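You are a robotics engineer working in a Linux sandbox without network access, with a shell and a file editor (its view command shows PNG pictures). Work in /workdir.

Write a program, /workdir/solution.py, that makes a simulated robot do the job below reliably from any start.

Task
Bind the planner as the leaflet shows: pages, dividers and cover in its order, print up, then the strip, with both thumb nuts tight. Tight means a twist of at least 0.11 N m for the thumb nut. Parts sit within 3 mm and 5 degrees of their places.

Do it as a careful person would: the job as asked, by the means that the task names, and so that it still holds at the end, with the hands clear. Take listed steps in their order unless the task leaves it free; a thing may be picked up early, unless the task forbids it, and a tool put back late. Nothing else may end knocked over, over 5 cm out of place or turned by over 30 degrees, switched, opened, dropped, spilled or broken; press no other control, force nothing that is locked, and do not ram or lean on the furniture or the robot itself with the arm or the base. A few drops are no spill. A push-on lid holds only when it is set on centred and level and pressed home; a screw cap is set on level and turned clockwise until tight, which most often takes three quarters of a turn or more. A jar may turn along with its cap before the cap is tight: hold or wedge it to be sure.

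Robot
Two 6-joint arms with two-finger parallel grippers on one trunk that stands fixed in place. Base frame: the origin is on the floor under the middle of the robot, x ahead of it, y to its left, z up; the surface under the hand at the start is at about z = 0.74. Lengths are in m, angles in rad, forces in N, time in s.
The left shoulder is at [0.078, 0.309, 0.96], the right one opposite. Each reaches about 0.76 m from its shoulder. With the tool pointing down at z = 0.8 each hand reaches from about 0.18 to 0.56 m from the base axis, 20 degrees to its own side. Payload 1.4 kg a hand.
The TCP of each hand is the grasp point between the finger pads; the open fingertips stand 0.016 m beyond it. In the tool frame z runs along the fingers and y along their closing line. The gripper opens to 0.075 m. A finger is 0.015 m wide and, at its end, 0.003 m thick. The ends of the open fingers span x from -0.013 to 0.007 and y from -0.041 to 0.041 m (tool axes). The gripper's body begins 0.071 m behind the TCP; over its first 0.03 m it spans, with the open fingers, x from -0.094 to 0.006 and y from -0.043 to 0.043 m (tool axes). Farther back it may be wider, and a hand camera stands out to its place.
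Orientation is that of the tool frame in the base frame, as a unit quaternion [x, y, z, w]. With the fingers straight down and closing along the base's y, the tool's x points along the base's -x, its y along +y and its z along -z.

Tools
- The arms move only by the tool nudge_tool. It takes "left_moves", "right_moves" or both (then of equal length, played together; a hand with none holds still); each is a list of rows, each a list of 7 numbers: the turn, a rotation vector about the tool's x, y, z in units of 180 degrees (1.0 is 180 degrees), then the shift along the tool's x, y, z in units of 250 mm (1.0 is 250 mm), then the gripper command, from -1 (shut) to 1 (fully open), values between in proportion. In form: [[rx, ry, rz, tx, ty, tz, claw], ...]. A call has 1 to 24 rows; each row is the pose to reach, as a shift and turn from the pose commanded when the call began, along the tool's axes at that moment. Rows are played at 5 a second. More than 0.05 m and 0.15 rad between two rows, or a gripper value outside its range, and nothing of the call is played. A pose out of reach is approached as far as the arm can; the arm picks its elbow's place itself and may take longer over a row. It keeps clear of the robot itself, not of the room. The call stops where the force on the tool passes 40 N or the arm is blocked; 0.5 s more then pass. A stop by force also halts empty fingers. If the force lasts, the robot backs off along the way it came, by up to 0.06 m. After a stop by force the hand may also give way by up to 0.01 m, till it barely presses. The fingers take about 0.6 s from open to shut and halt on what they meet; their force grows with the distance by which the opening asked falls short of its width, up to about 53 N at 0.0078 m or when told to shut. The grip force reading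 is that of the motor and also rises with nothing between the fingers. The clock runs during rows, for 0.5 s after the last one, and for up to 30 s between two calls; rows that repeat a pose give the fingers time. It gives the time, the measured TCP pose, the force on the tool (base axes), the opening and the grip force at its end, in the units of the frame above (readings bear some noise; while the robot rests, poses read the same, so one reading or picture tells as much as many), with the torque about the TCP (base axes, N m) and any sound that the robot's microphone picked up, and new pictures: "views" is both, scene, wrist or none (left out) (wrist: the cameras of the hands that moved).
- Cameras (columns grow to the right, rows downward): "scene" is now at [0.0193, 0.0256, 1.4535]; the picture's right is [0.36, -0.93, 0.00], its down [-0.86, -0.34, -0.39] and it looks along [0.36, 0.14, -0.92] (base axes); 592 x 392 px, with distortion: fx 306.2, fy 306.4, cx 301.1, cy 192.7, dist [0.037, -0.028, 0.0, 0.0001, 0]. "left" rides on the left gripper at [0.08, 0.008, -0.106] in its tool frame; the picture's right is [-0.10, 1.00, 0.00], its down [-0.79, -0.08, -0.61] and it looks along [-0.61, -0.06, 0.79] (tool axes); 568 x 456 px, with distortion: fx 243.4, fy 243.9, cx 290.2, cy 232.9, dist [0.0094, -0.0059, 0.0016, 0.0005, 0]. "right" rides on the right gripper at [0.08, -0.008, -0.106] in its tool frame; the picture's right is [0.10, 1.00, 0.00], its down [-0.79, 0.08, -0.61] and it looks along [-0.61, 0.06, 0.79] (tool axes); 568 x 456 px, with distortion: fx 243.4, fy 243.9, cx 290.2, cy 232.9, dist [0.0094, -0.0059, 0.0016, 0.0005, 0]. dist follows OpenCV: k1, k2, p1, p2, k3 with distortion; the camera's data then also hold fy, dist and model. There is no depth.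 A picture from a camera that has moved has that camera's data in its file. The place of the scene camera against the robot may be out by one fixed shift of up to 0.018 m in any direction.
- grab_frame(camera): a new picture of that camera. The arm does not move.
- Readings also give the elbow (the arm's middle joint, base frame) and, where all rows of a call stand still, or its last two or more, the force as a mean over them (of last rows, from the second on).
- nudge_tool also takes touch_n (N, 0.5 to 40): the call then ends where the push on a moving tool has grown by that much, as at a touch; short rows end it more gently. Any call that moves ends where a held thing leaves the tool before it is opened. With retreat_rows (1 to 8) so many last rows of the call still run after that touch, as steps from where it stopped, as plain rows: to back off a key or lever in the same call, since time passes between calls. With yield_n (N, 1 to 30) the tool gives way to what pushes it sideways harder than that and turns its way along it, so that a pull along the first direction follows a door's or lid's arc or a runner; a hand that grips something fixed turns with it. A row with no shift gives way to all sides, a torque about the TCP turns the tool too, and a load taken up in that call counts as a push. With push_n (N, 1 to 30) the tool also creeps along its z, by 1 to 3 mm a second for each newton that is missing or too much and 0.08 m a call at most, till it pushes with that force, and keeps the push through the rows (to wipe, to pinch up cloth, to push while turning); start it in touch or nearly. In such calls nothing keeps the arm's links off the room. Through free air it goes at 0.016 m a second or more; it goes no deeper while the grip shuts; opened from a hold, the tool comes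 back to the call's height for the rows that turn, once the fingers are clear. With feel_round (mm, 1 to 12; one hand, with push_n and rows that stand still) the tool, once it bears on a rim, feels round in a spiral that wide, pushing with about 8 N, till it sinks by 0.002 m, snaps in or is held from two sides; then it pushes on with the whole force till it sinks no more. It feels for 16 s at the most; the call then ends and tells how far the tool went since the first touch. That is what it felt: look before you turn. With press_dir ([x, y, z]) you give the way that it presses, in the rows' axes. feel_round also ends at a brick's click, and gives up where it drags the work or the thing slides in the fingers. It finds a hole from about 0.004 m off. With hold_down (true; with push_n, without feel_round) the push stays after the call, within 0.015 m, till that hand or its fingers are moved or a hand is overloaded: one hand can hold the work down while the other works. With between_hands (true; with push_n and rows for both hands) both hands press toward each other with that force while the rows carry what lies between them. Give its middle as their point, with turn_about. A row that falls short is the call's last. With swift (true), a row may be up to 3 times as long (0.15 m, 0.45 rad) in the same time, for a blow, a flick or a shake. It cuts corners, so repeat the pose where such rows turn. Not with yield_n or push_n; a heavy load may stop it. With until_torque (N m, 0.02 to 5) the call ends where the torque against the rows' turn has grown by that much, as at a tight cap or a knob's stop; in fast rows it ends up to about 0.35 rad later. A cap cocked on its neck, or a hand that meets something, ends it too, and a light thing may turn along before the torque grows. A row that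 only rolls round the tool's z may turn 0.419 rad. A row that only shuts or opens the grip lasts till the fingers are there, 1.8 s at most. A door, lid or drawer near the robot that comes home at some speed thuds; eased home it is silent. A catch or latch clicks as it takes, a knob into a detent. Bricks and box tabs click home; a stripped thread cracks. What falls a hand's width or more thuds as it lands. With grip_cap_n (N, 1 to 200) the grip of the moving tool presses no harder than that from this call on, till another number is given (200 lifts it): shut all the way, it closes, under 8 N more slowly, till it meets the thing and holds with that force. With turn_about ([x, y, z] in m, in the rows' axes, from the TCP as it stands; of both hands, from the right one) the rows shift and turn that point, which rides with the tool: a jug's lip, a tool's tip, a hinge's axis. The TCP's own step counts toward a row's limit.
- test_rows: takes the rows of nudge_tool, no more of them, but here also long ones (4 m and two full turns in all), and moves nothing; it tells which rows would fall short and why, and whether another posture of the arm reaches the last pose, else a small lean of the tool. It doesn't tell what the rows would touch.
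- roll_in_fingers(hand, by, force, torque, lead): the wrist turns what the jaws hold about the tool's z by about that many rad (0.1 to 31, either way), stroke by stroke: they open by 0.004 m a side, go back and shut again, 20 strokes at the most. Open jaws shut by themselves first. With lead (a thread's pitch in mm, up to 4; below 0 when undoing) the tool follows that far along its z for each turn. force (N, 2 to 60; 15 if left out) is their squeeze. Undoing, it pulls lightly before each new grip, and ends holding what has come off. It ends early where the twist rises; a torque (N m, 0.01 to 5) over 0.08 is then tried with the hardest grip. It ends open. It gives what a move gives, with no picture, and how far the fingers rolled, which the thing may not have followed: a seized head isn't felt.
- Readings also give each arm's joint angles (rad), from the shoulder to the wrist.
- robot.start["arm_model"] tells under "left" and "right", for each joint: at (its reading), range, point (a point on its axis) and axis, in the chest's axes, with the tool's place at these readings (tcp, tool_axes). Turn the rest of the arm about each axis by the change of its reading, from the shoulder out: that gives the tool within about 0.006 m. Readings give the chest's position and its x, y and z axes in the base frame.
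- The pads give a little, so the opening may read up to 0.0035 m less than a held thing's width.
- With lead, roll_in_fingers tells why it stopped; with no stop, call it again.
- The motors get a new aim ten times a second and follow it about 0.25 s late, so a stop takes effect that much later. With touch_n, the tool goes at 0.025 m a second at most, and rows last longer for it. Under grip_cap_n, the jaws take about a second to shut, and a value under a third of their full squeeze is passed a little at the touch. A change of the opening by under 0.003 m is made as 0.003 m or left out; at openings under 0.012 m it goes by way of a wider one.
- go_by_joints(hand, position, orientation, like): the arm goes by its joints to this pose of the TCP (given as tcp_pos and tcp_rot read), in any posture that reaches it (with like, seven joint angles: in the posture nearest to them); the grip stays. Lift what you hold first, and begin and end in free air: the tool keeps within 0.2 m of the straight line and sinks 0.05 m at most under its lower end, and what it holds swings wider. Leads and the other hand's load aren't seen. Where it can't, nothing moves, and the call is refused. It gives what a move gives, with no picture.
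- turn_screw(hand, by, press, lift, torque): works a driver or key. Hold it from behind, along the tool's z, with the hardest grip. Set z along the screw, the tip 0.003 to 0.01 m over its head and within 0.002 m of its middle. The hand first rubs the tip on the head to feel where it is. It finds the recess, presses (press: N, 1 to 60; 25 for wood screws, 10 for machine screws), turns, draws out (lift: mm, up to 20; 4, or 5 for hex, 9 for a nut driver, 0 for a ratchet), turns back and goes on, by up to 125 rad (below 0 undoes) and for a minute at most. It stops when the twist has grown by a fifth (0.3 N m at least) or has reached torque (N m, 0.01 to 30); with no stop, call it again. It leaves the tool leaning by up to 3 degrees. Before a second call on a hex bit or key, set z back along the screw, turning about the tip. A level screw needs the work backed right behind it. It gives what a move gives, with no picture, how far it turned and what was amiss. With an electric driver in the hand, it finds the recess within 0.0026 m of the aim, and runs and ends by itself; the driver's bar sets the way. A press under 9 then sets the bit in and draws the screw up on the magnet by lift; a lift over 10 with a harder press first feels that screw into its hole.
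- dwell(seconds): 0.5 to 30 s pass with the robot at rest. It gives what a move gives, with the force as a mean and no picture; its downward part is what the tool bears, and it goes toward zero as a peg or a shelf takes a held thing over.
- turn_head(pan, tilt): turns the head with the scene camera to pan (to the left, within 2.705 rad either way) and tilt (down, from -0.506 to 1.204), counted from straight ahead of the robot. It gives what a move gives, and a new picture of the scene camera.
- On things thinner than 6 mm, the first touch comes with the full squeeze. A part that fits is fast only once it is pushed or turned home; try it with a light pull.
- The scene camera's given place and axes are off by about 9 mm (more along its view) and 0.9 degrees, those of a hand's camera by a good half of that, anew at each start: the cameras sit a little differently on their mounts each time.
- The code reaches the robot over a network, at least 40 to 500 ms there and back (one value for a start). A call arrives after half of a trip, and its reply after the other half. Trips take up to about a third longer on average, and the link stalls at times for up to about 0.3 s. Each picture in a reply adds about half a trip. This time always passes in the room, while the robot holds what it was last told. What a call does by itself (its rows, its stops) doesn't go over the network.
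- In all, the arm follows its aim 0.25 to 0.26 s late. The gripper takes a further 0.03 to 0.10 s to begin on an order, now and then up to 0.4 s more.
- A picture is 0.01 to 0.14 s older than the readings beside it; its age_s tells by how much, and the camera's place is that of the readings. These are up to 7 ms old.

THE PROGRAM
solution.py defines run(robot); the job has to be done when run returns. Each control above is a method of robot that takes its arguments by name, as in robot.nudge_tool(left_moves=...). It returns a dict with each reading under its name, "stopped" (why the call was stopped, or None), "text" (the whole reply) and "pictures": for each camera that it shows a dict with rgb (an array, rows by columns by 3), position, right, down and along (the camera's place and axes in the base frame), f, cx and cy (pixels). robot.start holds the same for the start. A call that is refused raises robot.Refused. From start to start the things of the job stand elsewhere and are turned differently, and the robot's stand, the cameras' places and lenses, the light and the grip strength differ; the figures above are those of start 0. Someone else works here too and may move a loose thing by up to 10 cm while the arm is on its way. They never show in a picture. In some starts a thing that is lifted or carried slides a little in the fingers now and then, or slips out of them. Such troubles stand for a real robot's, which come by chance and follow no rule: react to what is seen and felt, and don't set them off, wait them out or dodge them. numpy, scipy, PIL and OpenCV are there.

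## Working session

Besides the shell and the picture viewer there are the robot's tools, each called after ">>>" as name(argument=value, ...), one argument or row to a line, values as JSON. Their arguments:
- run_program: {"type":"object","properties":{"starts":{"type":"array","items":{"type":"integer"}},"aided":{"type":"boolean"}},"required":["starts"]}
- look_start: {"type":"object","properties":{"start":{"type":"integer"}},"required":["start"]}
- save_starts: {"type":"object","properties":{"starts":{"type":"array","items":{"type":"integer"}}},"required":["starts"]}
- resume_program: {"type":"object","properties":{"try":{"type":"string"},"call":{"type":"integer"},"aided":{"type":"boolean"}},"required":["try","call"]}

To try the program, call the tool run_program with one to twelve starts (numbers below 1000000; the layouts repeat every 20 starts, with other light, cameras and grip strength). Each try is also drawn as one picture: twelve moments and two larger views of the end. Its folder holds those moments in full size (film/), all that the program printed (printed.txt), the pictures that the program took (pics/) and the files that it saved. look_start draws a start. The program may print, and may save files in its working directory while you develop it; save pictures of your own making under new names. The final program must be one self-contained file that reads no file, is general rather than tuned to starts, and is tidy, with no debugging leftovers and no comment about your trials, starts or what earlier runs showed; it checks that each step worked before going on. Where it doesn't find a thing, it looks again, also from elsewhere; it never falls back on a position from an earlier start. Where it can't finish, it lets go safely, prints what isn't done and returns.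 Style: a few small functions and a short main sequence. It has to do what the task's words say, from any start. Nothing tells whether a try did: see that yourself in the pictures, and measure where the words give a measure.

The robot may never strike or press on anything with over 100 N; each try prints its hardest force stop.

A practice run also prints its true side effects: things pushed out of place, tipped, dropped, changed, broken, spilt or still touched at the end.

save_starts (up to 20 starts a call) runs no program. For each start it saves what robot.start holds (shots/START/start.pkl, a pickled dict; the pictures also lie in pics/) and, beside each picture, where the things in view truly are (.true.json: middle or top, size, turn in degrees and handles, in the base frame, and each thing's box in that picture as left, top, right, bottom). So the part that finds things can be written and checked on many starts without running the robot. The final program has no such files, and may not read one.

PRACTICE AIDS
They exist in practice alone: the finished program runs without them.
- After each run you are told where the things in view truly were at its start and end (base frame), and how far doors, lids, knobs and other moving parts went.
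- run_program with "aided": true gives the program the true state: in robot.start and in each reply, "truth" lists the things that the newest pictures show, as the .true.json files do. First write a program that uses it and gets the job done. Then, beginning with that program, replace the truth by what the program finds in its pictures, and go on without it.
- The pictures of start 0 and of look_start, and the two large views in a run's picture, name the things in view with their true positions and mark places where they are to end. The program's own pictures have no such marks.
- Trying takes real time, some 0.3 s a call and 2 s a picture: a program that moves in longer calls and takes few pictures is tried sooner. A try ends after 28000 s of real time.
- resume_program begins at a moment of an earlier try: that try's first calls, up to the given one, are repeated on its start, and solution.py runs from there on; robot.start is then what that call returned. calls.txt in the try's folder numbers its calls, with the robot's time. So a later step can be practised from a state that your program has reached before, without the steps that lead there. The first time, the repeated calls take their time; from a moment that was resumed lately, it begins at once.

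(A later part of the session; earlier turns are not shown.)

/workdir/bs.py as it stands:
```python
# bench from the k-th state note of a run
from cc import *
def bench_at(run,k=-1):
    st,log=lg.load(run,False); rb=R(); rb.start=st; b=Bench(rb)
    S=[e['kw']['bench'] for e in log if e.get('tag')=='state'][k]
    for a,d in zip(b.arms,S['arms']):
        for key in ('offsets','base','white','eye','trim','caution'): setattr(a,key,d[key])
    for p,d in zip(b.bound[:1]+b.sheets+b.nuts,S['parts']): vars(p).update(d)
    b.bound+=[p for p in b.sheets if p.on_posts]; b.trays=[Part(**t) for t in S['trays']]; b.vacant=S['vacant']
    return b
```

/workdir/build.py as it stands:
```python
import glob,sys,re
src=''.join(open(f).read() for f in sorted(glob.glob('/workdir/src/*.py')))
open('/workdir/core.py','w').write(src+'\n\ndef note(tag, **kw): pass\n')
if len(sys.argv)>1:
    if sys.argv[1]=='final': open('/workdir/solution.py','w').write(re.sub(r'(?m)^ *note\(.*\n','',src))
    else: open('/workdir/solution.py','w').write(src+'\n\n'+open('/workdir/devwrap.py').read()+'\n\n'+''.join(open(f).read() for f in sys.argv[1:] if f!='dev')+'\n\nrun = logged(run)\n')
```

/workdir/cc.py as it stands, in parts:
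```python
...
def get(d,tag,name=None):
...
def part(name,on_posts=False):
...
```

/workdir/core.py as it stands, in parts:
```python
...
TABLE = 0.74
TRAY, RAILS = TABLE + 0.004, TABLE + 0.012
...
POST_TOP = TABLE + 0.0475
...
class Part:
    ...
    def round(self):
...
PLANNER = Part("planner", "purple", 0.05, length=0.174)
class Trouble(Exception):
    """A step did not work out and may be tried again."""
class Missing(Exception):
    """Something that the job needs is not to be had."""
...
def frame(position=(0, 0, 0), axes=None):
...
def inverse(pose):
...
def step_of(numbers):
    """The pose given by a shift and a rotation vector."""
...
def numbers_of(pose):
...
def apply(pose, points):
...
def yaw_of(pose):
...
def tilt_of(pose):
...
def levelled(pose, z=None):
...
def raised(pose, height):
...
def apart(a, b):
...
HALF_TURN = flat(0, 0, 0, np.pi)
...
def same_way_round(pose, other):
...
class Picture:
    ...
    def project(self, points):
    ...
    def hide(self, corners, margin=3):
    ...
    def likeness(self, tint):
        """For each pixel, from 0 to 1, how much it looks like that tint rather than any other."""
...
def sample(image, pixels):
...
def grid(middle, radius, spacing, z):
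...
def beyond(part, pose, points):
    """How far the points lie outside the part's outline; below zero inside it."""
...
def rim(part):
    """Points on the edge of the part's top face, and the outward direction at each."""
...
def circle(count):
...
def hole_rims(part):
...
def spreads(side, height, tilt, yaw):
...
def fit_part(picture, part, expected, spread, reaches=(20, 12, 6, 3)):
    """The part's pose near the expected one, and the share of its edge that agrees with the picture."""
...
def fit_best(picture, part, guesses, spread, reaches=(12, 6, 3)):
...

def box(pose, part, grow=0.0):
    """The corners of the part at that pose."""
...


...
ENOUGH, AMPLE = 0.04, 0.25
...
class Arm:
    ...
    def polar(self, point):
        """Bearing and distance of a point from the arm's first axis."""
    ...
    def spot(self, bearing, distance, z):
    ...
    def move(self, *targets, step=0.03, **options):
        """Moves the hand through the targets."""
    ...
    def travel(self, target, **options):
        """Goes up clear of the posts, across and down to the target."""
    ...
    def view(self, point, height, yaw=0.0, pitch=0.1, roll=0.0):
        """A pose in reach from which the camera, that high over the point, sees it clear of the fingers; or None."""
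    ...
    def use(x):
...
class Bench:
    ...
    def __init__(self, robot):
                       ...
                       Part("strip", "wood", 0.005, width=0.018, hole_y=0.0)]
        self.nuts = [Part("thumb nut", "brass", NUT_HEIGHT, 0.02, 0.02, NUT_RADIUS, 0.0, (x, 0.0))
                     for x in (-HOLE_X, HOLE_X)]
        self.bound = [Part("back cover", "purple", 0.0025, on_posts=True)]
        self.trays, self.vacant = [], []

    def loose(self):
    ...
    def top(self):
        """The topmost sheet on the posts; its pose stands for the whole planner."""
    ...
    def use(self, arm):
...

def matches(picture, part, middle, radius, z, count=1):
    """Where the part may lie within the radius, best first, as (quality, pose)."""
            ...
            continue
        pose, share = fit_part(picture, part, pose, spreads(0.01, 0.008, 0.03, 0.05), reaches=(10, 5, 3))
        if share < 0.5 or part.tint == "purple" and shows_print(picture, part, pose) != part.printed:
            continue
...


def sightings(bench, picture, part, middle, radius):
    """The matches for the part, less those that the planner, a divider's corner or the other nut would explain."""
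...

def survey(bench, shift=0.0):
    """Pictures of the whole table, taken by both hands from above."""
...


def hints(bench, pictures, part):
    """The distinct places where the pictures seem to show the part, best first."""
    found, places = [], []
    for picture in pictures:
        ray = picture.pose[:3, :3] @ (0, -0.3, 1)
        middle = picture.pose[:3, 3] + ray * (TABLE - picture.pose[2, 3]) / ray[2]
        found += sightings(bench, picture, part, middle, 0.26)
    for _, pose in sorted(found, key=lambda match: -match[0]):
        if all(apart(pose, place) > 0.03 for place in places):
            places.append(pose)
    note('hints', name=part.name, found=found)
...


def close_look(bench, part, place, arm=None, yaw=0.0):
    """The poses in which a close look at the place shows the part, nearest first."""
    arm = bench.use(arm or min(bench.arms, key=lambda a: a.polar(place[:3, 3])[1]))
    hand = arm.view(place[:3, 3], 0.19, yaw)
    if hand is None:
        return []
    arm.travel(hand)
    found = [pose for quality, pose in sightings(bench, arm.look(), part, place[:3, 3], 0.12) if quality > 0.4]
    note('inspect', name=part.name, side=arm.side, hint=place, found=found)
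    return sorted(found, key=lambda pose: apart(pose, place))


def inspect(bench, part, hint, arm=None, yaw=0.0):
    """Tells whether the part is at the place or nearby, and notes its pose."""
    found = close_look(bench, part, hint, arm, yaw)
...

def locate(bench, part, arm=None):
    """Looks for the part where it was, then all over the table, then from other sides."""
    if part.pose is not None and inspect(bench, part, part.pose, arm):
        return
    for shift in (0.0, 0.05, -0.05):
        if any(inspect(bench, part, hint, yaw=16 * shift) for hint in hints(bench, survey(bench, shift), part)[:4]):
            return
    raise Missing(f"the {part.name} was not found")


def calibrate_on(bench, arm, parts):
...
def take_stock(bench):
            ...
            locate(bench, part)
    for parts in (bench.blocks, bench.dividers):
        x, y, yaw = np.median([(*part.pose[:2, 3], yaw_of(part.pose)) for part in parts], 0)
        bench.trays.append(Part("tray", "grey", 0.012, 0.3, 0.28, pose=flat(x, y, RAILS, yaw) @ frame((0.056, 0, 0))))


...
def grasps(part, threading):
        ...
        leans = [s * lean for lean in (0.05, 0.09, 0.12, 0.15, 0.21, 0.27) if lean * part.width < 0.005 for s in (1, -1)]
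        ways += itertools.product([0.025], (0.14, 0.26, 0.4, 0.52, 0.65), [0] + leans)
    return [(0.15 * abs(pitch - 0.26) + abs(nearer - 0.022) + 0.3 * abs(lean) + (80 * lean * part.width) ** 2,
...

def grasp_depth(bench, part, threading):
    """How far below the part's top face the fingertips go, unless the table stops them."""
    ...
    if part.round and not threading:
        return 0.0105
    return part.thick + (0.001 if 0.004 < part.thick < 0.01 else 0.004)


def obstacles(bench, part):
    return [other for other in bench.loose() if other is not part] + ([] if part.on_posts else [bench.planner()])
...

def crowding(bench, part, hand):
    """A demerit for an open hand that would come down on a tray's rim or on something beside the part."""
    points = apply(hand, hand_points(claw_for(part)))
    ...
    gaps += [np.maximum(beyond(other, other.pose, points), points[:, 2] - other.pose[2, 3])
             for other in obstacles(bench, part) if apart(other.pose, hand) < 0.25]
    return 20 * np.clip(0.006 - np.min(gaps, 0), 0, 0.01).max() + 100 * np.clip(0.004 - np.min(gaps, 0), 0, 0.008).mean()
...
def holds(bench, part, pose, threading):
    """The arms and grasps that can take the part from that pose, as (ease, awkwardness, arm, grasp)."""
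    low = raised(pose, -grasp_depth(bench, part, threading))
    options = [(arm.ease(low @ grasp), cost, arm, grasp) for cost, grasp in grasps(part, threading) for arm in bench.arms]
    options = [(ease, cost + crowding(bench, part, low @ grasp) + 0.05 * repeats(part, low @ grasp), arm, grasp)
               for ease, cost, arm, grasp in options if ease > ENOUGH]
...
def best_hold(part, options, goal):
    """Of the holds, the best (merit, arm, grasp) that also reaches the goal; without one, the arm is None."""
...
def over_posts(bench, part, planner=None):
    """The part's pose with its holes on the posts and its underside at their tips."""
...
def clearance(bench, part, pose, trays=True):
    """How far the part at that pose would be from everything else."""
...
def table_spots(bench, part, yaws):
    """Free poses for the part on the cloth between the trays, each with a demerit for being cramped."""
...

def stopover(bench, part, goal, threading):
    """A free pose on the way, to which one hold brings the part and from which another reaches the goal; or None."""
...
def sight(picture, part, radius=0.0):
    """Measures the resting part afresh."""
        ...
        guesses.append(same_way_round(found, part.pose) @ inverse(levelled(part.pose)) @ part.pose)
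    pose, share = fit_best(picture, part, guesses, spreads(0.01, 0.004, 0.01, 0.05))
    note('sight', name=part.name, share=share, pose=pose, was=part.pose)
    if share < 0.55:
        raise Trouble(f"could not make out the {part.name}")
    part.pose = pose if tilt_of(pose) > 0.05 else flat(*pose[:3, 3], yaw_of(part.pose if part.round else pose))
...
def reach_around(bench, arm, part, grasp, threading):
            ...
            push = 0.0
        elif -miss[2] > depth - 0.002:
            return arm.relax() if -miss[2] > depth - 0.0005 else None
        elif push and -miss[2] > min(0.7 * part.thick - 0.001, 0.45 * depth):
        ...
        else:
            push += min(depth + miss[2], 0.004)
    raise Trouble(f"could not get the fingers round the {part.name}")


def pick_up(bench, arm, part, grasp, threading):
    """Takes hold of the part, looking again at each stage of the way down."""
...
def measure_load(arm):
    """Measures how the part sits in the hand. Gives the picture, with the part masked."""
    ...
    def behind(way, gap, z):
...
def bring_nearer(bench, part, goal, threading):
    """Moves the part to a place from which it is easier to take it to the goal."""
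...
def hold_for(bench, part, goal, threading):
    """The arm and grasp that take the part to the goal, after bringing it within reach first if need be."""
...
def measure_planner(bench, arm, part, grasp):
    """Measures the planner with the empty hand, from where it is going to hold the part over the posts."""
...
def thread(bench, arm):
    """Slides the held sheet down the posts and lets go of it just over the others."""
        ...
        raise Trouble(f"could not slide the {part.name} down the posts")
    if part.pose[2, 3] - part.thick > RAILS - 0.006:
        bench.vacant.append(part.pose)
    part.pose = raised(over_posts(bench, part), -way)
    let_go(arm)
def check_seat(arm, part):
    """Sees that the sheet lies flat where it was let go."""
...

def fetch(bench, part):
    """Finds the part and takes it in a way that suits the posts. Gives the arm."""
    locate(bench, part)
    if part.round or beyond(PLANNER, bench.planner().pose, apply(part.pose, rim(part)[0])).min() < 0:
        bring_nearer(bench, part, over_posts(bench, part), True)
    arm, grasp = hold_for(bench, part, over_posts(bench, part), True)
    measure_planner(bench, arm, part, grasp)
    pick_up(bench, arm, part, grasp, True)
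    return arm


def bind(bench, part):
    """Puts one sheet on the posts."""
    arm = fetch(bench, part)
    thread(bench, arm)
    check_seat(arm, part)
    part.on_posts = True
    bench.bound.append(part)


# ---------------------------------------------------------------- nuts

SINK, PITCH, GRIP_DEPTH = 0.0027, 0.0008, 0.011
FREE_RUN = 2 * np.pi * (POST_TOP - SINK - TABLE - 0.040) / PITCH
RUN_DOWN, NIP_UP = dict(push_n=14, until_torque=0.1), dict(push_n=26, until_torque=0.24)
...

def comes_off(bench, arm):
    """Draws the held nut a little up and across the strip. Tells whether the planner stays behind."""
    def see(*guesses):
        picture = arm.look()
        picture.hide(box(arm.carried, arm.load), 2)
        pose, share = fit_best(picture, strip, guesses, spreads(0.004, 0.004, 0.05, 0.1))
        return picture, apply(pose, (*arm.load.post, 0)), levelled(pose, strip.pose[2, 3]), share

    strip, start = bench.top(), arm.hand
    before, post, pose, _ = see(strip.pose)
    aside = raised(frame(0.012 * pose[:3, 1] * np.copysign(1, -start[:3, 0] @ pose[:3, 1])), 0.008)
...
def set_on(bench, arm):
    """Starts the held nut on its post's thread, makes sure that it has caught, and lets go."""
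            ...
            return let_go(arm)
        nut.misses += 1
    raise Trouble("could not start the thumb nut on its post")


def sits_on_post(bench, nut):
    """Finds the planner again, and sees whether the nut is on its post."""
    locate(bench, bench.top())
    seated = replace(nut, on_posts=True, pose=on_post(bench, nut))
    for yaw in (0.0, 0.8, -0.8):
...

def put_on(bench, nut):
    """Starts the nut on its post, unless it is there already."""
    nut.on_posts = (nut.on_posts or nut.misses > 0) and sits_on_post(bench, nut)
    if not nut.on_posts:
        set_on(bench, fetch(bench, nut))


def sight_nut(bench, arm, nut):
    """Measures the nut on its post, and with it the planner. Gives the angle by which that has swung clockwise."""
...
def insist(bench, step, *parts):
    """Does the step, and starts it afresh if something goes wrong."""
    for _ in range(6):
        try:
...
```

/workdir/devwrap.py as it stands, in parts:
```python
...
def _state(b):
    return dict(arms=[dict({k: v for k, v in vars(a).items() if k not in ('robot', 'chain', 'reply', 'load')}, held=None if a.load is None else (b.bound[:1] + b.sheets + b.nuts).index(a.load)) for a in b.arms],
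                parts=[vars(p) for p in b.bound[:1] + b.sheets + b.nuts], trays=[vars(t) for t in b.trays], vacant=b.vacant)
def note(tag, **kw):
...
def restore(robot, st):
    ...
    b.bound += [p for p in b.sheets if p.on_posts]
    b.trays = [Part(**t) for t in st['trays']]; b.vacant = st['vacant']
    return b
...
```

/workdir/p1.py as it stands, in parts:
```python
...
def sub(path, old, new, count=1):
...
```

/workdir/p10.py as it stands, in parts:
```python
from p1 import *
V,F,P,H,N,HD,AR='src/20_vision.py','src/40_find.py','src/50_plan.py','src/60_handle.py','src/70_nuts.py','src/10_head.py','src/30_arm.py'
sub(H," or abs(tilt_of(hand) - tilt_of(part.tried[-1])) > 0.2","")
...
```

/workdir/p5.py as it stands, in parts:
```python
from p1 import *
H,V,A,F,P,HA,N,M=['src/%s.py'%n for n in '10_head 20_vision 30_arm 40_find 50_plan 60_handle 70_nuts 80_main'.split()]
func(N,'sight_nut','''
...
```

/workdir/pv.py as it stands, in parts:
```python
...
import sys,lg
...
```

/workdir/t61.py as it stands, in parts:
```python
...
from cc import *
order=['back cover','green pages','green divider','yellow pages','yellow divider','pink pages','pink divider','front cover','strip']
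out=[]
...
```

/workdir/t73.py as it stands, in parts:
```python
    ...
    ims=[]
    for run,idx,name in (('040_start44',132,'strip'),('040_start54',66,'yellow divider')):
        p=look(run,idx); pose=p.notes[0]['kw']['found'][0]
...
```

View /workdir/v/b.png

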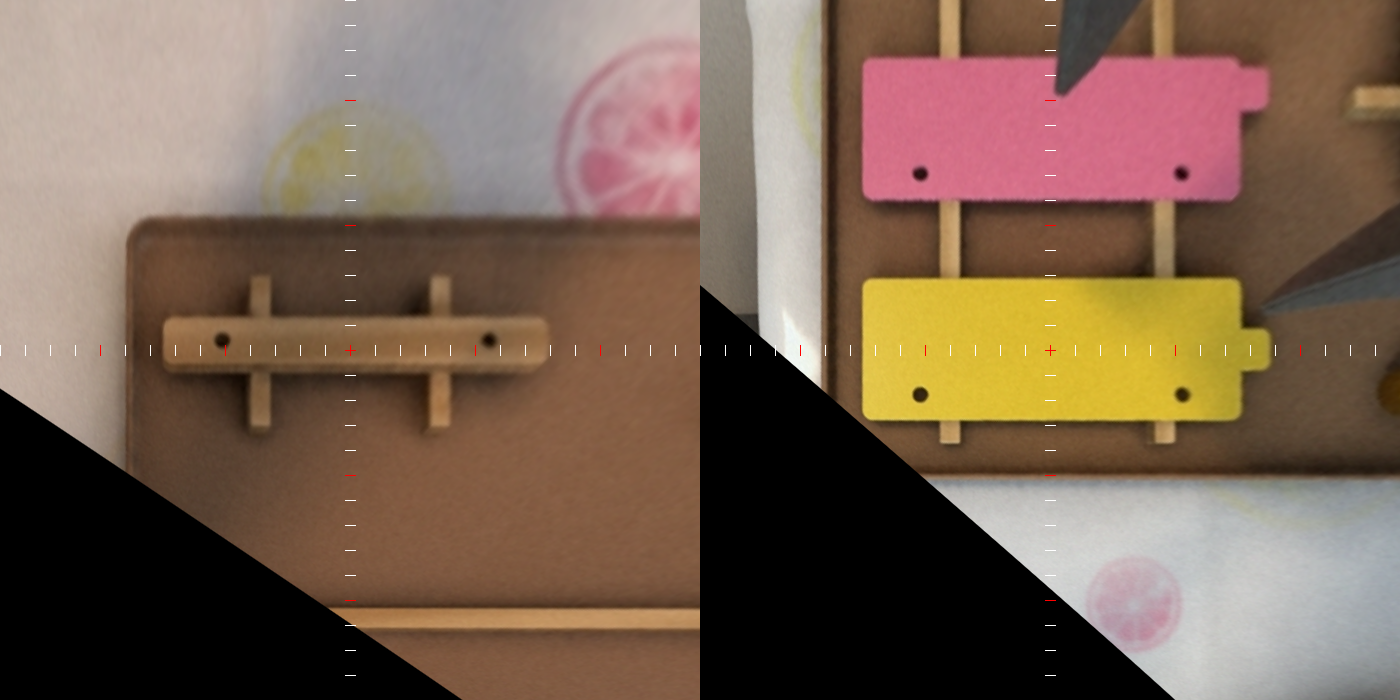

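```bash
cd /workdir && cat p1.py | head -30 && cat > p11.py <<'E'
from p1 import *
V,F,P,H,N,M=('src/%s.py'%n for n in('20_vision','40_find','50_plan','60_handle','70_nuts','80_main'))

# pull test by comparing pictures
sub(V,'''def box(pose, part, grow=0.0):''','''def stays_behind(before, after, points):
    """Whether the planner round these points kept its place in the room, rather than in the moved camera's picture."""
    hung, stayed = before.project(points), after.project(points)
    seen = sample(before.free * after.free * (before.likeness("purple") + before.likeness("wood")), hung)
    seen = seen * sample(after.free, stayed) > 0.5
    old, new = (np.log(cv2.GaussianBlur(picture.rgb, (0, 0), 2) + 20) for picture in (before, after))
    changes = [abs(sample(new, pixels) - sample(old, hung))[seen].sum() for pixels in (stayed, hung)]
    note('pull', stayed=changes[0], hung=changes[1], count=seen.sum())
    return changes[0] <= changes[1]


def box(pose, part, grow=0.0):''')
func(N,'comes_off','''def comes_off(bench, arm):
    """Draws the held nut a little up and across the strip. Tells whether the planner stays behind."""
    start, across, before = arm.hand, bench.top().pose[:3, 1], measure_load(arm)
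    aside = frame(np.copysign(0.012, -start[:3, 0] @ across) * across)
    arm.move(raised(start, 0.008), aside @ raised(start, 0.008), step=0.005, learn=0)
    if stays_behind(before, measure_load(arm), grid(start[:2, 3], 0.03, 0.001, TABLE + 0.038)):
        return True
    arm.move(raised(start, 0.004), start, step=0.005, learn=0)
    return False
''')
sub(N,'''        nut.misses += 1
    raise Trouble("could not start''','''        nut.misses += 1
        sight(measure_load(arm), bench.top())
    raise Trouble("could not start''')
sub(N,'''    """Finds the planner again, and sees whether the nut is on its post."""
    locate(bench, bench.top())
''','''    """Sees whether the nut is on its post."""
''')
func(N,'put_on','''def put_on(bench, nut):
    """Starts the nut on its post, unless it is there already."""
    locate(bench, bench.top())
    nut.on_posts = (nut.on_posts or nut.misses > 0) and sits_on_post(bench, nut)
    if not nut.on_posts:
        locate(bench, nut)
        set_on(bench, fetch(bench, nut))
''')

# finding
sub(F,'''        self.trays, self.vacant = [], []''','''        self.trays, self.racks = [], []''')
sub(F,'''def matches(picture, part, middle, radius, z, count=1):''','''def matches(picture, part, middle, radius, z, count=1, tilts=(0,)):''')
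sub(F,'''        pose, share = fit_part(picture, part, pose, spreads(0.01, 0.008, 0.03, 0.05), reaches=(10, 5, 3))
''','''        guesses = [pose @ step_of((0, 0, 0, tilt, 0, 0)) for tilt in tilts]
        pose, share = fit_best(picture, part, guesses, spreads(0.01, 0.008, 0.03 + max(tilts) / 2, 0.05), (10, 5, 3))
''')
sub(F,'''def survey(bench, shift=0.0):''','''def sightings_on_planner(bench, picture, part):
    """The matches for a part that has fallen on the planner, where it may lean on the posts."""
    level, middle = bench.level(bench.top()) + part.thick, bench.planner().pose[:3, 3]
    found = [match for z in ([level - 0.003] if part.round else [level, (level + POST_TOP) / 2])
             for match in matches(picture, part, middle, 0.09, z, 2, (0, 0.4, -0.4))]
    if part.round:
        return [(quality, pose) for quality, pose in found if beyond(PLANNER, PLANNER.pose, pose[:3, 3]) < 0
                and all(apart(pose, over_posts(bench, nut)) > 0.015 for nut in bench.nuts if nut.on_posts)]
    return found


def distinct(found):
    """The poses of the best matches at different places, best first."""
    places = []
    for _, pose in sorted(found, key=lambda match: -match[0]):
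        if all(apart(pose, place) > 0.025 for place in places):
            places.append(pose)
    return places


def survey(bench, shift=0.0):''')
func(F,'hints','''def hints(bench, pictures, part):
    """The places where the pictures seem to show the part, best first."""
    found = []
    for picture in pictures:
        ray = picture.pose[:3, :3] @ (0, -0.3, 1)
        middle = picture.pose[:3, 3] + ray * (TABLE - picture.pose[2, 3]) / ray[2]
        found += sightings(bench, picture, part, middle, 0.26)
    note('hints', name=part.name, found=sorted(found, key=lambda match: -match[0]))
    return distinct(found)
''')
func(F,'close_look','''def close_look(bench, part, place, arm=None, yaw=0.0):
    """The poses in which a close look at the place shows the part, nearest first."""
    arm = bench.use(arm or min(bench.arms, key=lambda a: a.polar(place[:3, 3])[1]))
    hand = arm.view(place[:3, 3], 0.19, yaw)
    if hand is None:
        return []
    arm.travel(hand)
    picture, found = arm.look(), []
    if not part.on_posts and apart(place, bench.planner().pose) < 0.1:
        found = sightings_on_planner(bench, picture, part)
    found = distinct(match for match in found + sightings(bench, picture, part, place[:3, 3], 0.12) if match[0] > 0.4)
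    note('inspect', name=part.name, side=arm.side, hint=place, found=found)
    return sorted(found, key=lambda pose: apart(pose, place))
''')
func(F,'locate','''def locate(bench, part, arm=None):
    """Looks for the part where it was, then all over the table and on the planner, then from other sides."""
    if part.pose is not None and inspect(bench, part, part.pose, arm):
        return
    for shift in (0.0, 0.05, -0.05):
        places = hints(bench, survey(bench, shift), part)[:4] + ([] if part.on_posts else [bench.top().pose])
        if any(inspect(bench, part, place, yaw=16 * shift) for place in places):
            return
    raise Missing(f"the {part.name} was not found")
''')
sub(F,'''    for parts in (bench.blocks, bench.dividers):
        x, y, yaw''','''    bench.racks = [part.pose for part in bench.sheets]
    for parts in (bench.blocks, bench.dividers):
        x, y, yaw''')

# planning
sub(P,'''        ways += itertools.product([0.025], (0.14''','''        ways += itertools.product([0.025 if part.width > 0.03 else 0.02], (0.14''')
func(P,'obstacles','''def on_planner(bench, part):
    """Whether the loose part lies on the planner or against it."""
    return not part.on_posts and beyond(PLANNER, bench.planner().pose, apply(part.pose, rim(part)[0])).min() < 0


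def obstacles(bench, part, posts_only=False):
    """The other loose parts and the planner, or only its posts, each as large as with a nut on it."""
    planner = [replace(nut, pose=over_posts(bench, nut)) for nut in bench.nuts] if posts_only else [bench.planner()]
    return [other for other in bench.loose() if other is not part] + ([] if part.on_posts else planner)
''')
sub(P,'''def crowding(bench, part, hand):
    """A demerit for an open hand that would come down on a tray's rim or on something beside the part."""''','''def crowding(bench, part, hand, others):
    """A demerit for an open hand that would come down on a tray's rim or on one of the other things."""''')
sub(P,'''             for other in obstacles(bench, part) if apart(other.pose, hand) < 0.25]''','''             for other in others if apart(other.pose, hand) < 0.25]''')
sub(P,'''    low = raised(pose, -grasp_depth(bench, part, threading))
''','''    low, others = raised(pose, -grasp_depth(bench, part, threading)), obstacles(bench, part, on_planner(bench, part))
''')
sub(P,'''crowding(bench, part, low @ grasp) +''','''crowding(bench, part, low @ grasp, others) +''')
func(P,'stopover','''def free_spots(bench, part):
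    """Poses in the trays and on the cloth where the part can be put down, each with a demerit."""
    if part.round:
        spots = [(0.12, levelled(rack @ frame((0, y, 0)), TRAY + part.thick))
                 for rack in bench.racks[:6] for y in (0, 0.022, -0.022)]
    else:
        spots = [(0, levelled(rack, RAILS + part.thick) @ flip) for rack in bench.racks * (not part.on_posts)
                 for flip in (np.eye(4), HALF_TURN)]
    spots = [(demerit, pose) for demerit, pose in spots if clearance(bench, part, pose, trays=False) > 0.012]
    return spots + [(0.1 + demerit, levelled(pose, part.pose[2, 3] if part.on_posts else TABLE + part.thick))
                    for demerit, pose in table_spots(bench, part, np.radians(range(0, 360, 30)))]


def stopover(bench, part, goal, threading):
    """A free pose to which one hold brings the part, and from which another reaches the goal or that is nearer to it."""
    first = holds(bench, part, part.pose, False)
    second = [hold for hold in holds(bench, part, goal, threading) if best_hold(part, [hold], goal)[1] is not None]
    best = (-np.inf, None)
    for demerit, pose in sorted(free_spots(bench, part), key=lambda spot: spot[0]):
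        if (merit := best_hold(part, first, pose)[0] - demerit) + AMPLE > best[0]:
            gain = apart(part.pose, goal) - apart(pose, goal)
            onward = max(best_hold(part, second, pose)[0], 2 * gain - 3 if gain > 0.05 else -np.inf)
            best = max(best, (merit + onward, pose), key=lambda spot: spot[0])
    return best[1]
''')

# handling
sub(H,'''    pose, share = fit_best(picture, part, guesses, spreads(0.01, 0.004, 0.01, 0.05))
''','''    pose, share = fit_best(picture, part, guesses, spreads(0.01, 0.004, 0.01 + 0.2 * tilt_of(part.pose), 0.05))
''')
sub(H,'''    if share < 0.55:
        raise Trouble(f"could not make out the {part.name}")''','''    if share < (0.25 if part.round and apart(pose, part.pose) < 0.0025 else 0.55):
        raise Trouble(f"could not make out the {part.name}")''')
sub(H,'''        else:
            push += min(depth + miss[2], 0.004)
''','''        elif push > 0.007:
            break
        else:
            push += min(depth + miss[2], 0.004)
''')
sub(H,'''    if part.pose[2, 3] - part.thick > RAILS - 0.006:
        bench.vacant.append(part.pose)
''','')
func(H,'fetch','''def fetch(bench, part):
    """Takes the part in a way that suits the posts. Gives the arm."""
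    if part.round or on_planner(bench, part):
        bring_nearer(bench, part, over_posts(bench, part), True)
    arm, grasp = hold_for(bench, part, over_posts(bench, part), True)
    measure_planner(bench, arm, part, grasp)
    pick_up(bench, arm, part, grasp, True)
    return arm
''')
func(H,'bind','''def bind(bench, part):
    """Puts one sheet on the posts, unless it has dropped onto them."""
    locate(bench, part)
    seat = raised(over_posts(bench, part), bench.level(bench.top()) - POST_TOP)
    if (abs(numbers_of(inverse(seat) @ same_way_round(part.pose, seat))) < spreads(0.01, 0.006, 0.06, 0.07)).all():
        part.pose = levelled(same_way_round(part.pose, seat))
    else:
        arm = fetch(bench, part)
        thread(bench, arm)
        check_seat(arm, part)
    part.on_posts = True
    bench.bound.append(part)
''')
sub(M,'for _ in range(6):','for _ in range(8):')
sub('devwrap.py',"vacant=b.vacant)","racks=b.racks)")
sub('devwrap.py',"b.vacant = st['vacant']","b.racks = st['racks']")
sub('bs.py',"b.vacant=S['vacant']","b.racks=S.get('racks') or [d['pose'] for d in [e['kw']['bench'] for e in log if e.get('tag')=='state'][0]['parts'][1:9]]")
E
ls src; python3 p11.py && python3 build.py && python3 build.py dev && grep -n vacant src/* *.py | grep -v -E "^(p[0-9]+|e[0-9]+b?|e_state|t[0-9]+|core_old)\.py" | cut -c1-160; cat st.py; cat dry.py
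```

```text
import re
def sub(path, old, new, count=1):
    s=open(path).read()
    assert s.count(old)>=1, (path, old[:60])
    assert count!=1 or s.count(old)==1, ('many', path, old[:60])
    open(path,'w').write(s.replace(old,new))
def func(path, name, new):
    s=open(path).read()
    m=re.search(r'(?ms)^def %s\(.*?(?=^\S|\Z)'%name, s.replace('\ndef %s('%name,'\ndef %s('%name))
    start=s.index('def %s('%name) if s.startswith('def %s('%name) else s.index('\ndef %s('%name)+1
    rest=s[start+4:]
    m=re.search(r'\n\n\n\S', rest)
    end=start+4+(m.start()+1 if m else len(rest))
    open(path,'w').write(s[:start]+new.strip('\n')+'\n'+s[end:] if new.strip() else s[:start]+s[end+2:])
10_head.py
20_vision.py
30_arm.py
40_find.py
50_plan.py
60_handle.py
70_nuts.py
80_main.py
dry.py:31:            else: b.vacant.append(p.pose); p.pose=raised(g,b.level(b.top())-POST_TOP); b.bound.append(p)
# python3 st.py RUN CALL -> e_state.py with STATE (last note('state') at or before CALL)
import sys,lg,pickle,base64
st,log=lg.load(sys.argv[1],False); n=0; S=None
for e in log:
    if e['call']!='note': n+=1
    elif e['tag']=='state':
        print('state at',n,sum(p['on_posts'] for p in e['kw']['bench']['parts']))
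        if len(sys.argv)>2 and n<=int(sys.argv[2]): S=e['kw']['bench']
if S: open('e_state.py','w').write('import base64\nSTATE=_pickle.loads(base64.b64decode(%r))\n'%base64.b64encode(pickle.dumps(S)))
# offline dry run of the planning for layouts: python3 dry.py 0 1 2
from t13 import *
out=[]
def fake_shift(bench,part,goal):
    m,a,g=best_hold(part,holds(bench,part,part.pose,False),goal)
    if a is None: raise Trouble('no way')
    out.append('%s%.2f>'%(a.side[0],a.ease(raised(part.pose,-grasp_depth(bench,part,False))@g))); part.pose=goal
core.shift=fake_shift
def fake_rake(bench,part):
    arm=min(bench.arms, key=lambda a: a.polar(part.pose[:3, 3])[1])
    far = np.sign(np.sin(arm.polar(part.pose[:3, 3])[0] - yaw_of(part.pose)))
    edge = levelled(part.pose) @ flat(0, far * (part.width / 2 + .011), 0, far * np.pi / 2)
    out.append('RAKE'+str([round(arm.ease(edge@pointing(0,p)),2) for p in (.26,.4,.52,.65)]))
    part.pose=part.pose@frame((0,-far*.022,0))
core.rake=fake_rake
for s in map(int,sys.argv[1:]):
    out.clear()
    try: b=bench_of(s)
    except KeyError as e: print(s,'missing',e); continue
    try:
        W=work_pose(b); top=b.top()
        if W is not top.pose: hold_for(b,top,W,False); fake_shift(b,top,W)
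        out.append('W(%.2f %.2f %.0f) '%(*W[:2,3],np.degrees(yaw_of(W))))
        for p in b.sheets+b.nuts:
            g=over_posts(b,p)
            if p.round: bring_nearer(b,p,g,True)
            a,gr=hold_for(b,p,g,True)
            out.append('%s%.2f '%(a.side[0],min(a.ease(a.placing(p,g,gr)),a.ease(raised(p.pose,-grasp_depth(b,p,True))@gr))))
            p.on_posts=True
            if p.round: out.append(str(max([len(stroke_for(b,a,g[:3,3]-(.01,0,.011),f)) for f in (0,1)] for a in b.arms))+' ')
            else: b.vacant.append(p.pose); p.pose=raised(g,b.level(b.top())-POST_TOP); b.bound.append(p)
    except (Missing,Trouble) as e: out.append('FAIL %s'%e)
    print('%2d'%s,''.join(out).replace('0.','.'),flush=True)
```

```bash
cd /workdir && cat > p12.py <<'E'
from p1 import *
V,F,P,H,N,M=('src/%s.py'%n for n in('20_vision','40_find','50_plan','60_handle','70_nuts','80_main'))
func(N,'comes_off','''def comes_off(bench, arm):
    """Draws the held nut a little up and across the strip. Tells whether the planner stays behind."""
    def see():
        picture = arm.look()
        picture.hide(box(arm.carried, arm.load), 2)
        return picture

    start, across, before = arm.hand, bench.top().pose[:3, 1], see()
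    aside = frame(np.copysign(0.012, -start[:3, 0] @ across) * across)
    arm.move(raised(start, 0.008), aside @ raised(start, 0.008), step=0.005, learn=0)
    if stays_behind(before, see(), grid(start[:2, 3], 0.03, 0.001, TABLE + 0.038)):
        return True
    arm.move(raised(start, 0.004), start, step=0.005, learn=0)
    return False
''')
sub('dry.py',"b.vacant.append(p.pose); ","")
sub('dry.py',"    try:\n        W=","    b.racks=[p.pose for p in b.sheets]\n    try:\n        W=")
sub('st.py',"S=e['kw']['bench']\n","S=e['kw']['bench']; S.setdefault('racks',[d['pose'] for d in next(f for f in log if f.get('tag')=='state')['kw']['bench']['parts'][1:9]])\n")
E
python3 p12.py && python3 build.py && cat > t74.py <<'E'
from t73 import *
import time,view
ims=[]
def draw(p,pt,pose,tag):
    im=p.rgb.astype(np.uint8)[...,::-1].copy()
    if pose is not None:
        for q in p.project(apply(pose,np.vstack([rim(pt)[0],hole_rims(pt)[0]]))): cv2.circle(im,(int(q[0]),int(q[1])),1,(0,0,255),-1)
    cv2.putText(im,tag,(5,20),0,.6,(255,0,0),2); return im
for run,k,name,idxs,fix in (('040_start54',-2,'yellow divider',(74,91),None),('038_start21',-2,'green divider',(73,78),None),('040_start43',-1,'thumb nut',(175,176,178,180),1)):
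    b=bench_at(run,k); pt=[p for p in b.loose() if p.name==name][0]
    print(run,b.top().name,b.top().pose[:3,3])
    for i in idxs:
        p=look(run,i); t=time.time()
        f=sightings_on_planner(b,p,pt); g=sightings(b,p,pt,b.planner().pose[:3,3],0.12)
        print(i,'%.1fs'%(time.time()-t),[(round(q,2),(x[:3,3]*1e3).round(),round(np.degrees(tilt_of(x))),round(np.degrees(yaw_of(x)))) for q,x in f],'|',[(round(q,2),(x[:3,3]*1e3).round(),round(np.degrees(tilt_of(x)))) for q,x in g])
        d=distinct(m for m in f+g if m[0]>.4)
        ims.append(draw(p,pt,d[0] if d else None,f'{run} {i}'))
cv2.imwrite('v/b.png',cv2.resize(np.vstack([np.hstack(ims[:4]),np.hstack(ims[4:])]),None,fx=.75,fy=.75,interpolation=cv2.INTER_AREA))
E
rm -f v/b.png; python3 t74.py
```

```text
040_start54 yellow pages [0.452 0.227 0.761]
74 5.8s [(np.float64(0.59), array([451., 216., 776.]), 29, -17), (np.float64(0.56), array([450., 216., 776.]), 29, -17)] | []
91 5.2s [(np.float64(0.4), array([456., 218., 771.]), 15, -17), (np.float64(0.52), array([449., 217., 775.]), 29, -17)] | []
038_start21 green pages [0.434 0.151 0.751]
73 4.8s [(np.float64(0.87), array([429., 119., 754.]), 1, 100), (np.float64(0.51), array([424., 127., 766.]), 9, 100)] | [(np.float64(0.86), array([429., 119., 754.]), 0)]
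78 4.4s [(np.float64(0.89), array([437., 116., 753.]), 1, 106), (np.float64(0.73), array([437., 116., 753.]), 1, 106)] | [(np.float64(0.86), array([437., 116., 753.]), 1)]
040_start43 strip [0.392 0.119 0.78 ]
175 0.6s [] | []
176 0.6s [(np.float64(0.83), array([452., 147., 791.]), 0, 0)] | []
178 0.7s [(0.8, array([453., 146., 789.]), 0, 0)] | []
180 0.7s [(np.float64(0.86), array([452., 147., 790.]), 0, 0)] | []
```

View /workdir/v/b.png

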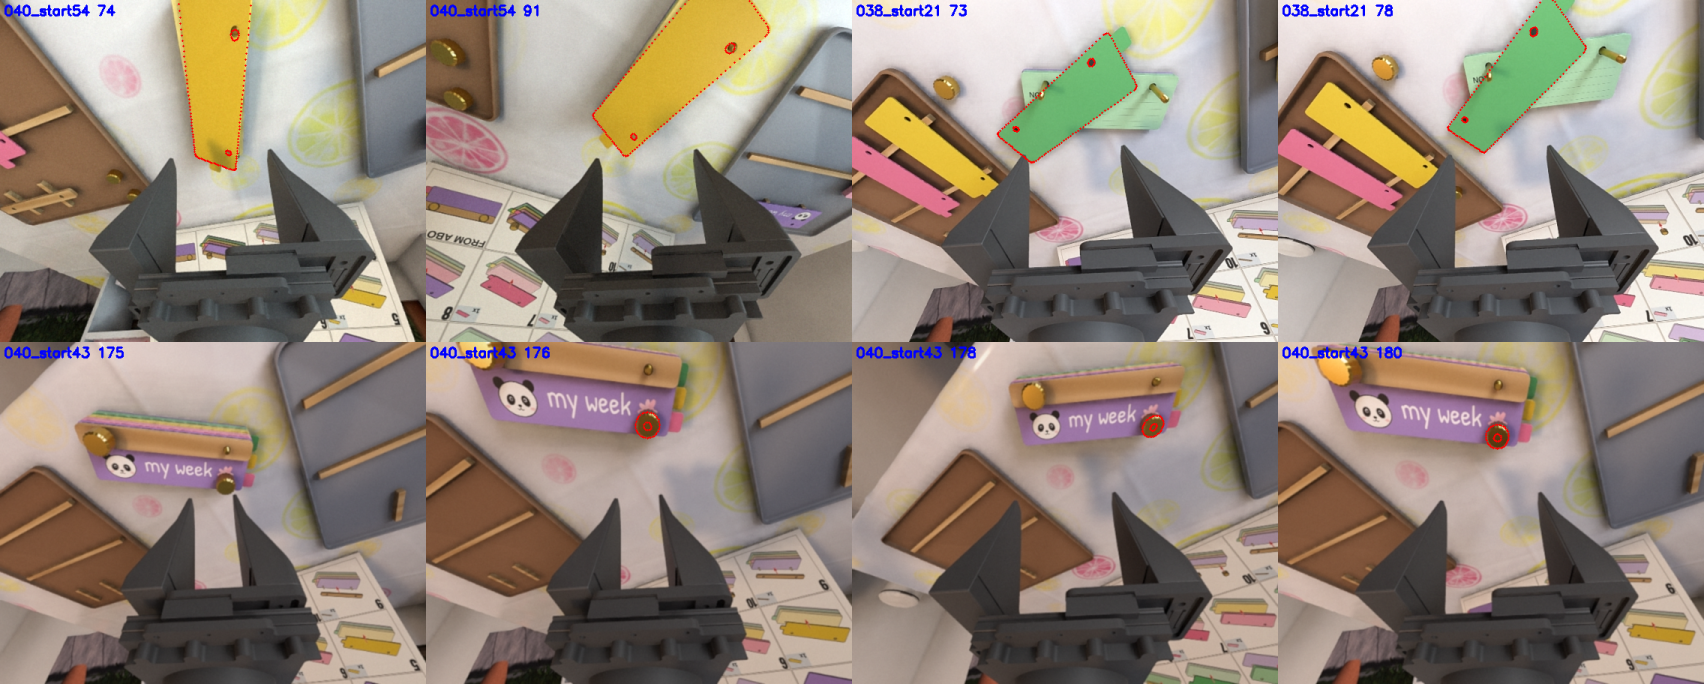

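```bash
cd /workdir && cat > p13.py <<'E'
from p1 import *
V,F,P,H,N,M=('src/%s.py'%n for n in('20_vision','40_find','50_plan','60_handle','70_nuts','80_main'))
sub(F,'''    hand = arm.view(place[:3, 3], 0.19, yaw)
    if hand is None:
        return []
    arm.travel(hand)
    picture, found = arm.look(), []
    if not part.on_posts and apart(place, bench.planner().pose) < 0.1:
        found = sightings_on_planner(bench, picture, part)
''','''    maybe_fallen = not part.on_posts and apart(place, bench.planner().pose) < 0.08
    hand = arm.view(place[:3, 3], 0.22 if maybe_fallen else 0.19, yaw)
    if hand is None:
        return []
    arm.travel(hand)
    picture = arm.look()
    found = sightings_on_planner(bench, picture, part) if maybe_fallen else []
''')
E
python3 p13.py && python3 build.py && python3 - <<'E'
from bs import *
b=bench_at('040_start44',-1); nut=b.nuts[1]; g=over_posts(b,nut)
for k in range(2):
    s=stopover(b,nut,g,True); print(s[:3,3], best_hold(nut,holds(b,nut,nut.pose,False),s)[1].side); nut.pose=s
    print(best_hold(nut,holds(b,nut,nut.pose,True),g)[:2])
E
python3 st.py 040_start54 184 | tail -2; sed -n 183,186p runs/040_start54/calls.txt | cut -c1-120
cat > e16.py <<'E'
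def run(robot):
    b = restore(robot, STATE)
    part = b.sheets[3]
    part.pose = flat(0.453, 0.227, 0.7565, np.radians(-17))
    insist(b, bind, part)
    print(part.on_posts)
E
python3 build.py e_state.py e16.py; tail -5 solution.py
```

```text
[0.454 0.066 0.757] right
(np.float64(0.25), <core.Arm object at 0x7f743c02f620>)
[0.424 0.361 0.753] left
(np.float64(0.25), <core.Arm object at 0x7f743c02f620>)
state at 159 4
state at 240 4
183 480.7 s nudge_tool
184 483.3 s nudge_tool
185 483.4 s grab_frame
186 489.7 s nudge_tool
    insist(b, bind, part)
    print(part.on_posts)


run = logged(run)
```

>>> resume_program(
  try="040_start54",
  call=183,
)

```text
start 54: the program ran to its end; ended at 828 s after 134 calls; force stops 0; side effects: none; picture: runs/041_start54/film.png
truly, at the start (base frame, m): planner back cover middle [0.452, 0.223, 0.764], turned -16.0 degrees; green page block middle [0.4, 0.48, 0.756], turned 15.0 degrees; green divider middle [0.384, -0.157, 0.753], turned 1.0 degrees; yellow page block middle [0.423, 0.395, 0.756], turned 15.0 degrees; yellow divider middle [0.379, 0.019, 0.753], turned 1.0 degrees; pink page block middle [0.377, 0.565, 0.756], turned 15.0 degrees; pink divider middle [0.382, -0.069, 0.753], turned 1.0 degrees; planner front cover middle [0.545, 0.52, 0.753], turned -75.0 degrees; binding strip middle [0.53, -0.116, 0.754], turned -89.0 degrees; thumb nut middle [0.52, 0.038, 0.751], turned -151.0 degrees; thumb nut middle [0.565, 0.041, 0.751], turned 17.0 degrees; grey page tray middle [0.453, 0.495, 0.746], turned -75.0 degrees; brown divider tray middle [0.434, -0.068, 0.746], turned -89.0 degrees
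truly, at the end (base frame, m): planner back cover middle [0.448, 0.208, 0.764], turned -15.0 degrees; green page block middle [0.448, 0.208, 0.747], turned -15.0 degrees; green divider middle [0.453, 0.206, 0.752], turned -15.0 degrees; yellow page block middle [0.447, 0.207, 0.757], turned -15.0 degrees; yellow divider middle [0.453, 0.206, 0.762], turned -15.0 degrees; pink divider middle [0.382, -0.069, 0.753], turned 1.0 degrees; planner front cover middle [0.545, 0.52, 0.753], turned -75.0 degrees; binding strip middle [0.53, -0.116, 0.754], turned -89.0 degrees; thumb nut middle [0.52, 0.038, 0.751], turned -151.0 degrees; thumb nut middle [0.565, 0.041, 0.751], turned 17.0 degrees; grey page tray middle [0.453, 0.495, 0.746], turned -75.0 degrees; brown divider tray middle [0.434, -0.068, 0.746], turned -89.0 degrees; planner leaflet middle [0.791, 0.198, 0.873], turned -91.0 degrees
Trying again: lost hold of the yellow divider.
Trying again: lost hold of the yellow divider.
Trying again: lost hold of the yellow divider.
Trying again: lost hold of the yellow divider.
Trying again: lost hold of the yellow divider.
Trying again: lost hold of the yellow divider.
Trying again: lost hold of the yellow divider.
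True
calls 134 cpu 97
```

```bash
cd /workdir && python3 tr.py 041_start54 | cut -c1-170 | head -24;  python3 tr.py 041_start54 inspect gripped grasp| cut -c1-170 | grep -v nudge | tail -22; rm -f v/b.png; python3 pv.py 041_start54:2,3,4,5,6,7,8,9
```

```text
6#2 inspect yellow divider left hint=(453 227 16.5 -17d) found=(450 217 36.0 -17d)
8#3 sight yellow divider share=0.913 pose=(448 217 35.9 -17d) was=(450 217 36.0 -17d)
10#4 sight yellow divider share=0.878 pose=(447 216 36.2 -17d) was=(448 217 35.9 -17d)
12#5 sight yellow divider share=0.674 pose=(448 217 36.3 -16d) was=(447 216 36.2 -17d)
12#5 grasp yellow divider miss=-0.4 -3.4 -4.6 depth=0.006
13#5 gripped yellow divider opening=0.06
13#5 trouble lost hold of the yellow divider
17#6 inspect yellow divider left hint=(447 215 36.3 -16d) found=(445 210 22.2 -25d)
19#7 sight yellow divider share=0.907 pose=(442 211 21.9 -24d) was=(445 210 22.2 -25d)
21#8 sight yellow divider share=0.913 pose=(442 210 23.2 -24d) was=(442 211 21.9 -24d)
23#9 sight yellow divider share=0.907 pose=(442 210 22.9 -24d) was=(442 210 23.2 -24d)
23#9 grasp yellow divider miss=0.6 0.6 -4.9 depth=0.006
24#9 gripped yellow divider opening=0.057
24#9 trouble lost hold of the yellow divider
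28#10 inspect yellow divider left hint=(444 212 22.9 -24d) found=(446 212 22.2 -22d)
30#11 sight yellow divider share=0.878 pose=(445 213 23.0 -22d) was=(446 212 22.2 -22d)
32#12 sight yellow divider share=0.878 pose=(444 212 23.0 -22d) was=(445 213 23.0 -22d)
34#13 sight yellow divider share=0.895 pose=(444 213 22.8 -22d) was=(444 212 23.0 -22d)
34#13 grasp yellow divider miss=0.7 -0.2 -4.5 depth=0.006
35#13 gripped yellow divider opening=0.0574
35#13 trouble lost hold of the yellow divider
39#14 inspect yellow divider left hint=(444 213 22.8 -22d) found=(446 212 22.6 -22d)
41#15 sight yellow divider share=0.884 pose=(445 213 22.9 -21d) was=(446 212 22.6 -22d)
43#16 sight yellow divider share=0.907 pose=(444 212 23.0 -22d) was=(445 213 22.9 -21d)
24#9 gripped yellow divider opening=0.057
28#10 inspect yellow divider left hint=(444 212 22.9 -24d) found=(446 212 22.2 -22d)
34#13 grasp yellow divider miss=0.7 -0.2 -4.5 depth=0.006
35#13 gripped yellow divider opening=0.0574
39#14 inspect yellow divider left hint=(444 213 22.8 -22d) found=(446 212 22.6 -22d)
45#17 grasp yellow divider miss=0.5 0.7 -5.4 depth=0.006
46#17 gripped yellow divider opening=0.0598
50#18 inspect yellow divider left hint=(444 213 23.0 -22d) found=(446 210 22.1 -22d)
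56#21 grasp yellow divider miss=0.1 0.3 -6.1 depth=0.006
58#21 gripped yellow divider opening=0.058
62#22 inspect yellow divider left hint=(444 211 22.1 -22d) found=(446 209 22.7 -22d)
68#25 grasp yellow divider miss=-1.6 -0.1 -6.8 depth=0.006
70#25 gripped yellow divider opening=0.0604
74#26 inspect yellow divider left hint=(445 209 23.0 -22d) found=(446 207 22.3 -22d)
80#29 grasp yellow divider miss=-0.7 1.2 -6.6 depth=0.006
82#29 gripped yellow divider opening=0.06
86#30 inspect yellow divider left hint=(443 209 23.4 -22d) found=(446 205 22.4 -22d)
92#33 grasp yellow divider miss=0.2 -0.2 -6.4 depth=0.006
94#33 gripped yellow divider opening=0.0568
101#34 inspect yellow divider left hint=(401 483 14.0 15d) found=(403 485 14.1 15d)
113#39 grasp yellow divider miss=-0.5 -0.8 -5.9 depth=0.006
115#39 gripped yellow divider opening=0.0552
```

View /workdir/v/b.png

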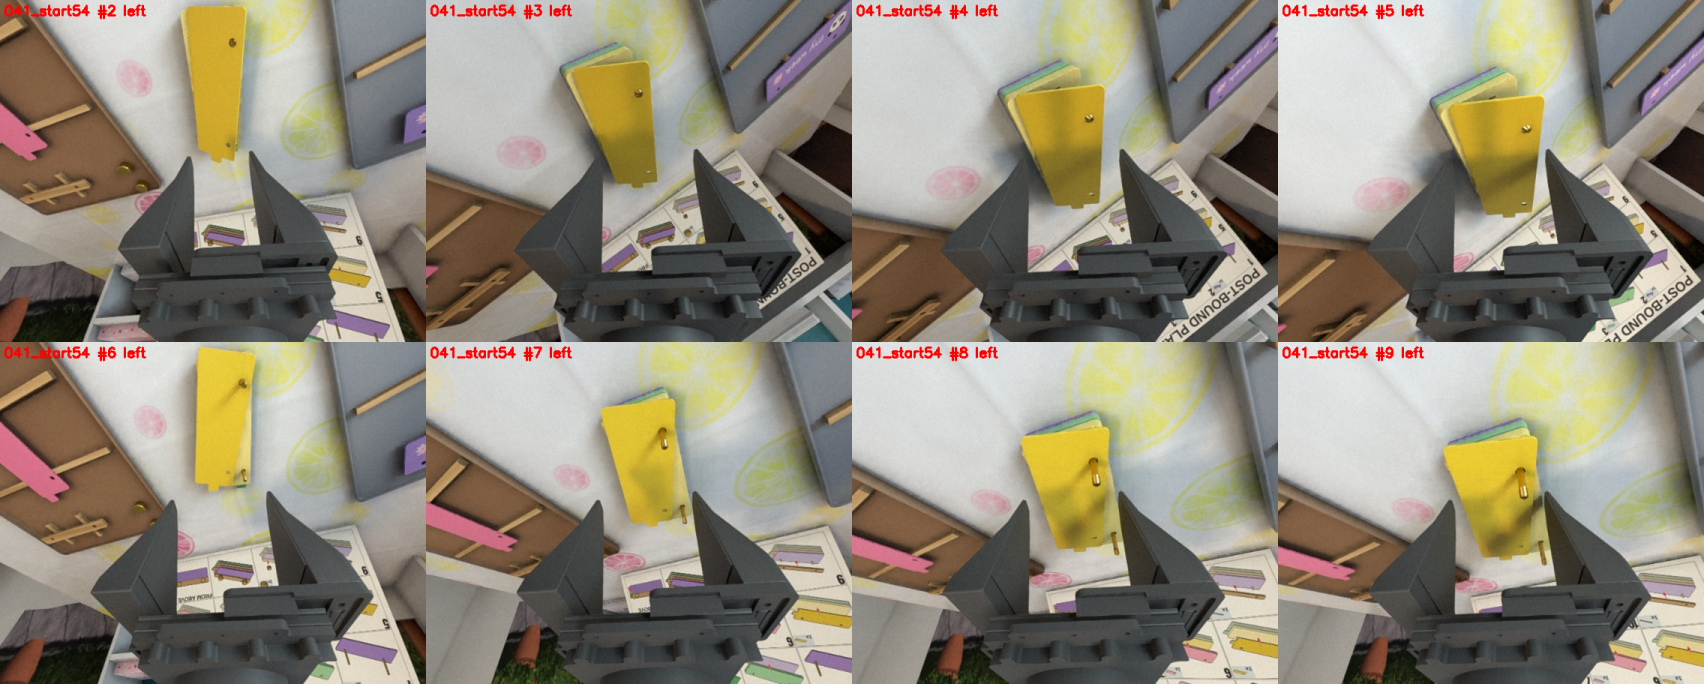

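```bash
cd /workdir && cat > p14.py <<'E'
from p1 import *
V,F,P,H,N,M=('src/%s.py'%n for n in('20_vision','40_find','50_plan','60_handle','70_nuts','80_main'))
sub(P,'''        return 0.0105
    return part.thick +''','''        return 0.0105
    if on_planner(bench, part):
        return 0.8 * part.thick
    return part.thick +''')
sub(H,'''        elif -miss[2] > depth - 0.002:
''','''        elif -miss[2] > max(depth - 0.002, 0.6 * depth):
''')
sub(M,'for _ in range(8):','for _ in range(12):')
E
python3 p14.py && python3 build.py && python3 build.py e_state.py e16.py
```

```text
(no output)
```

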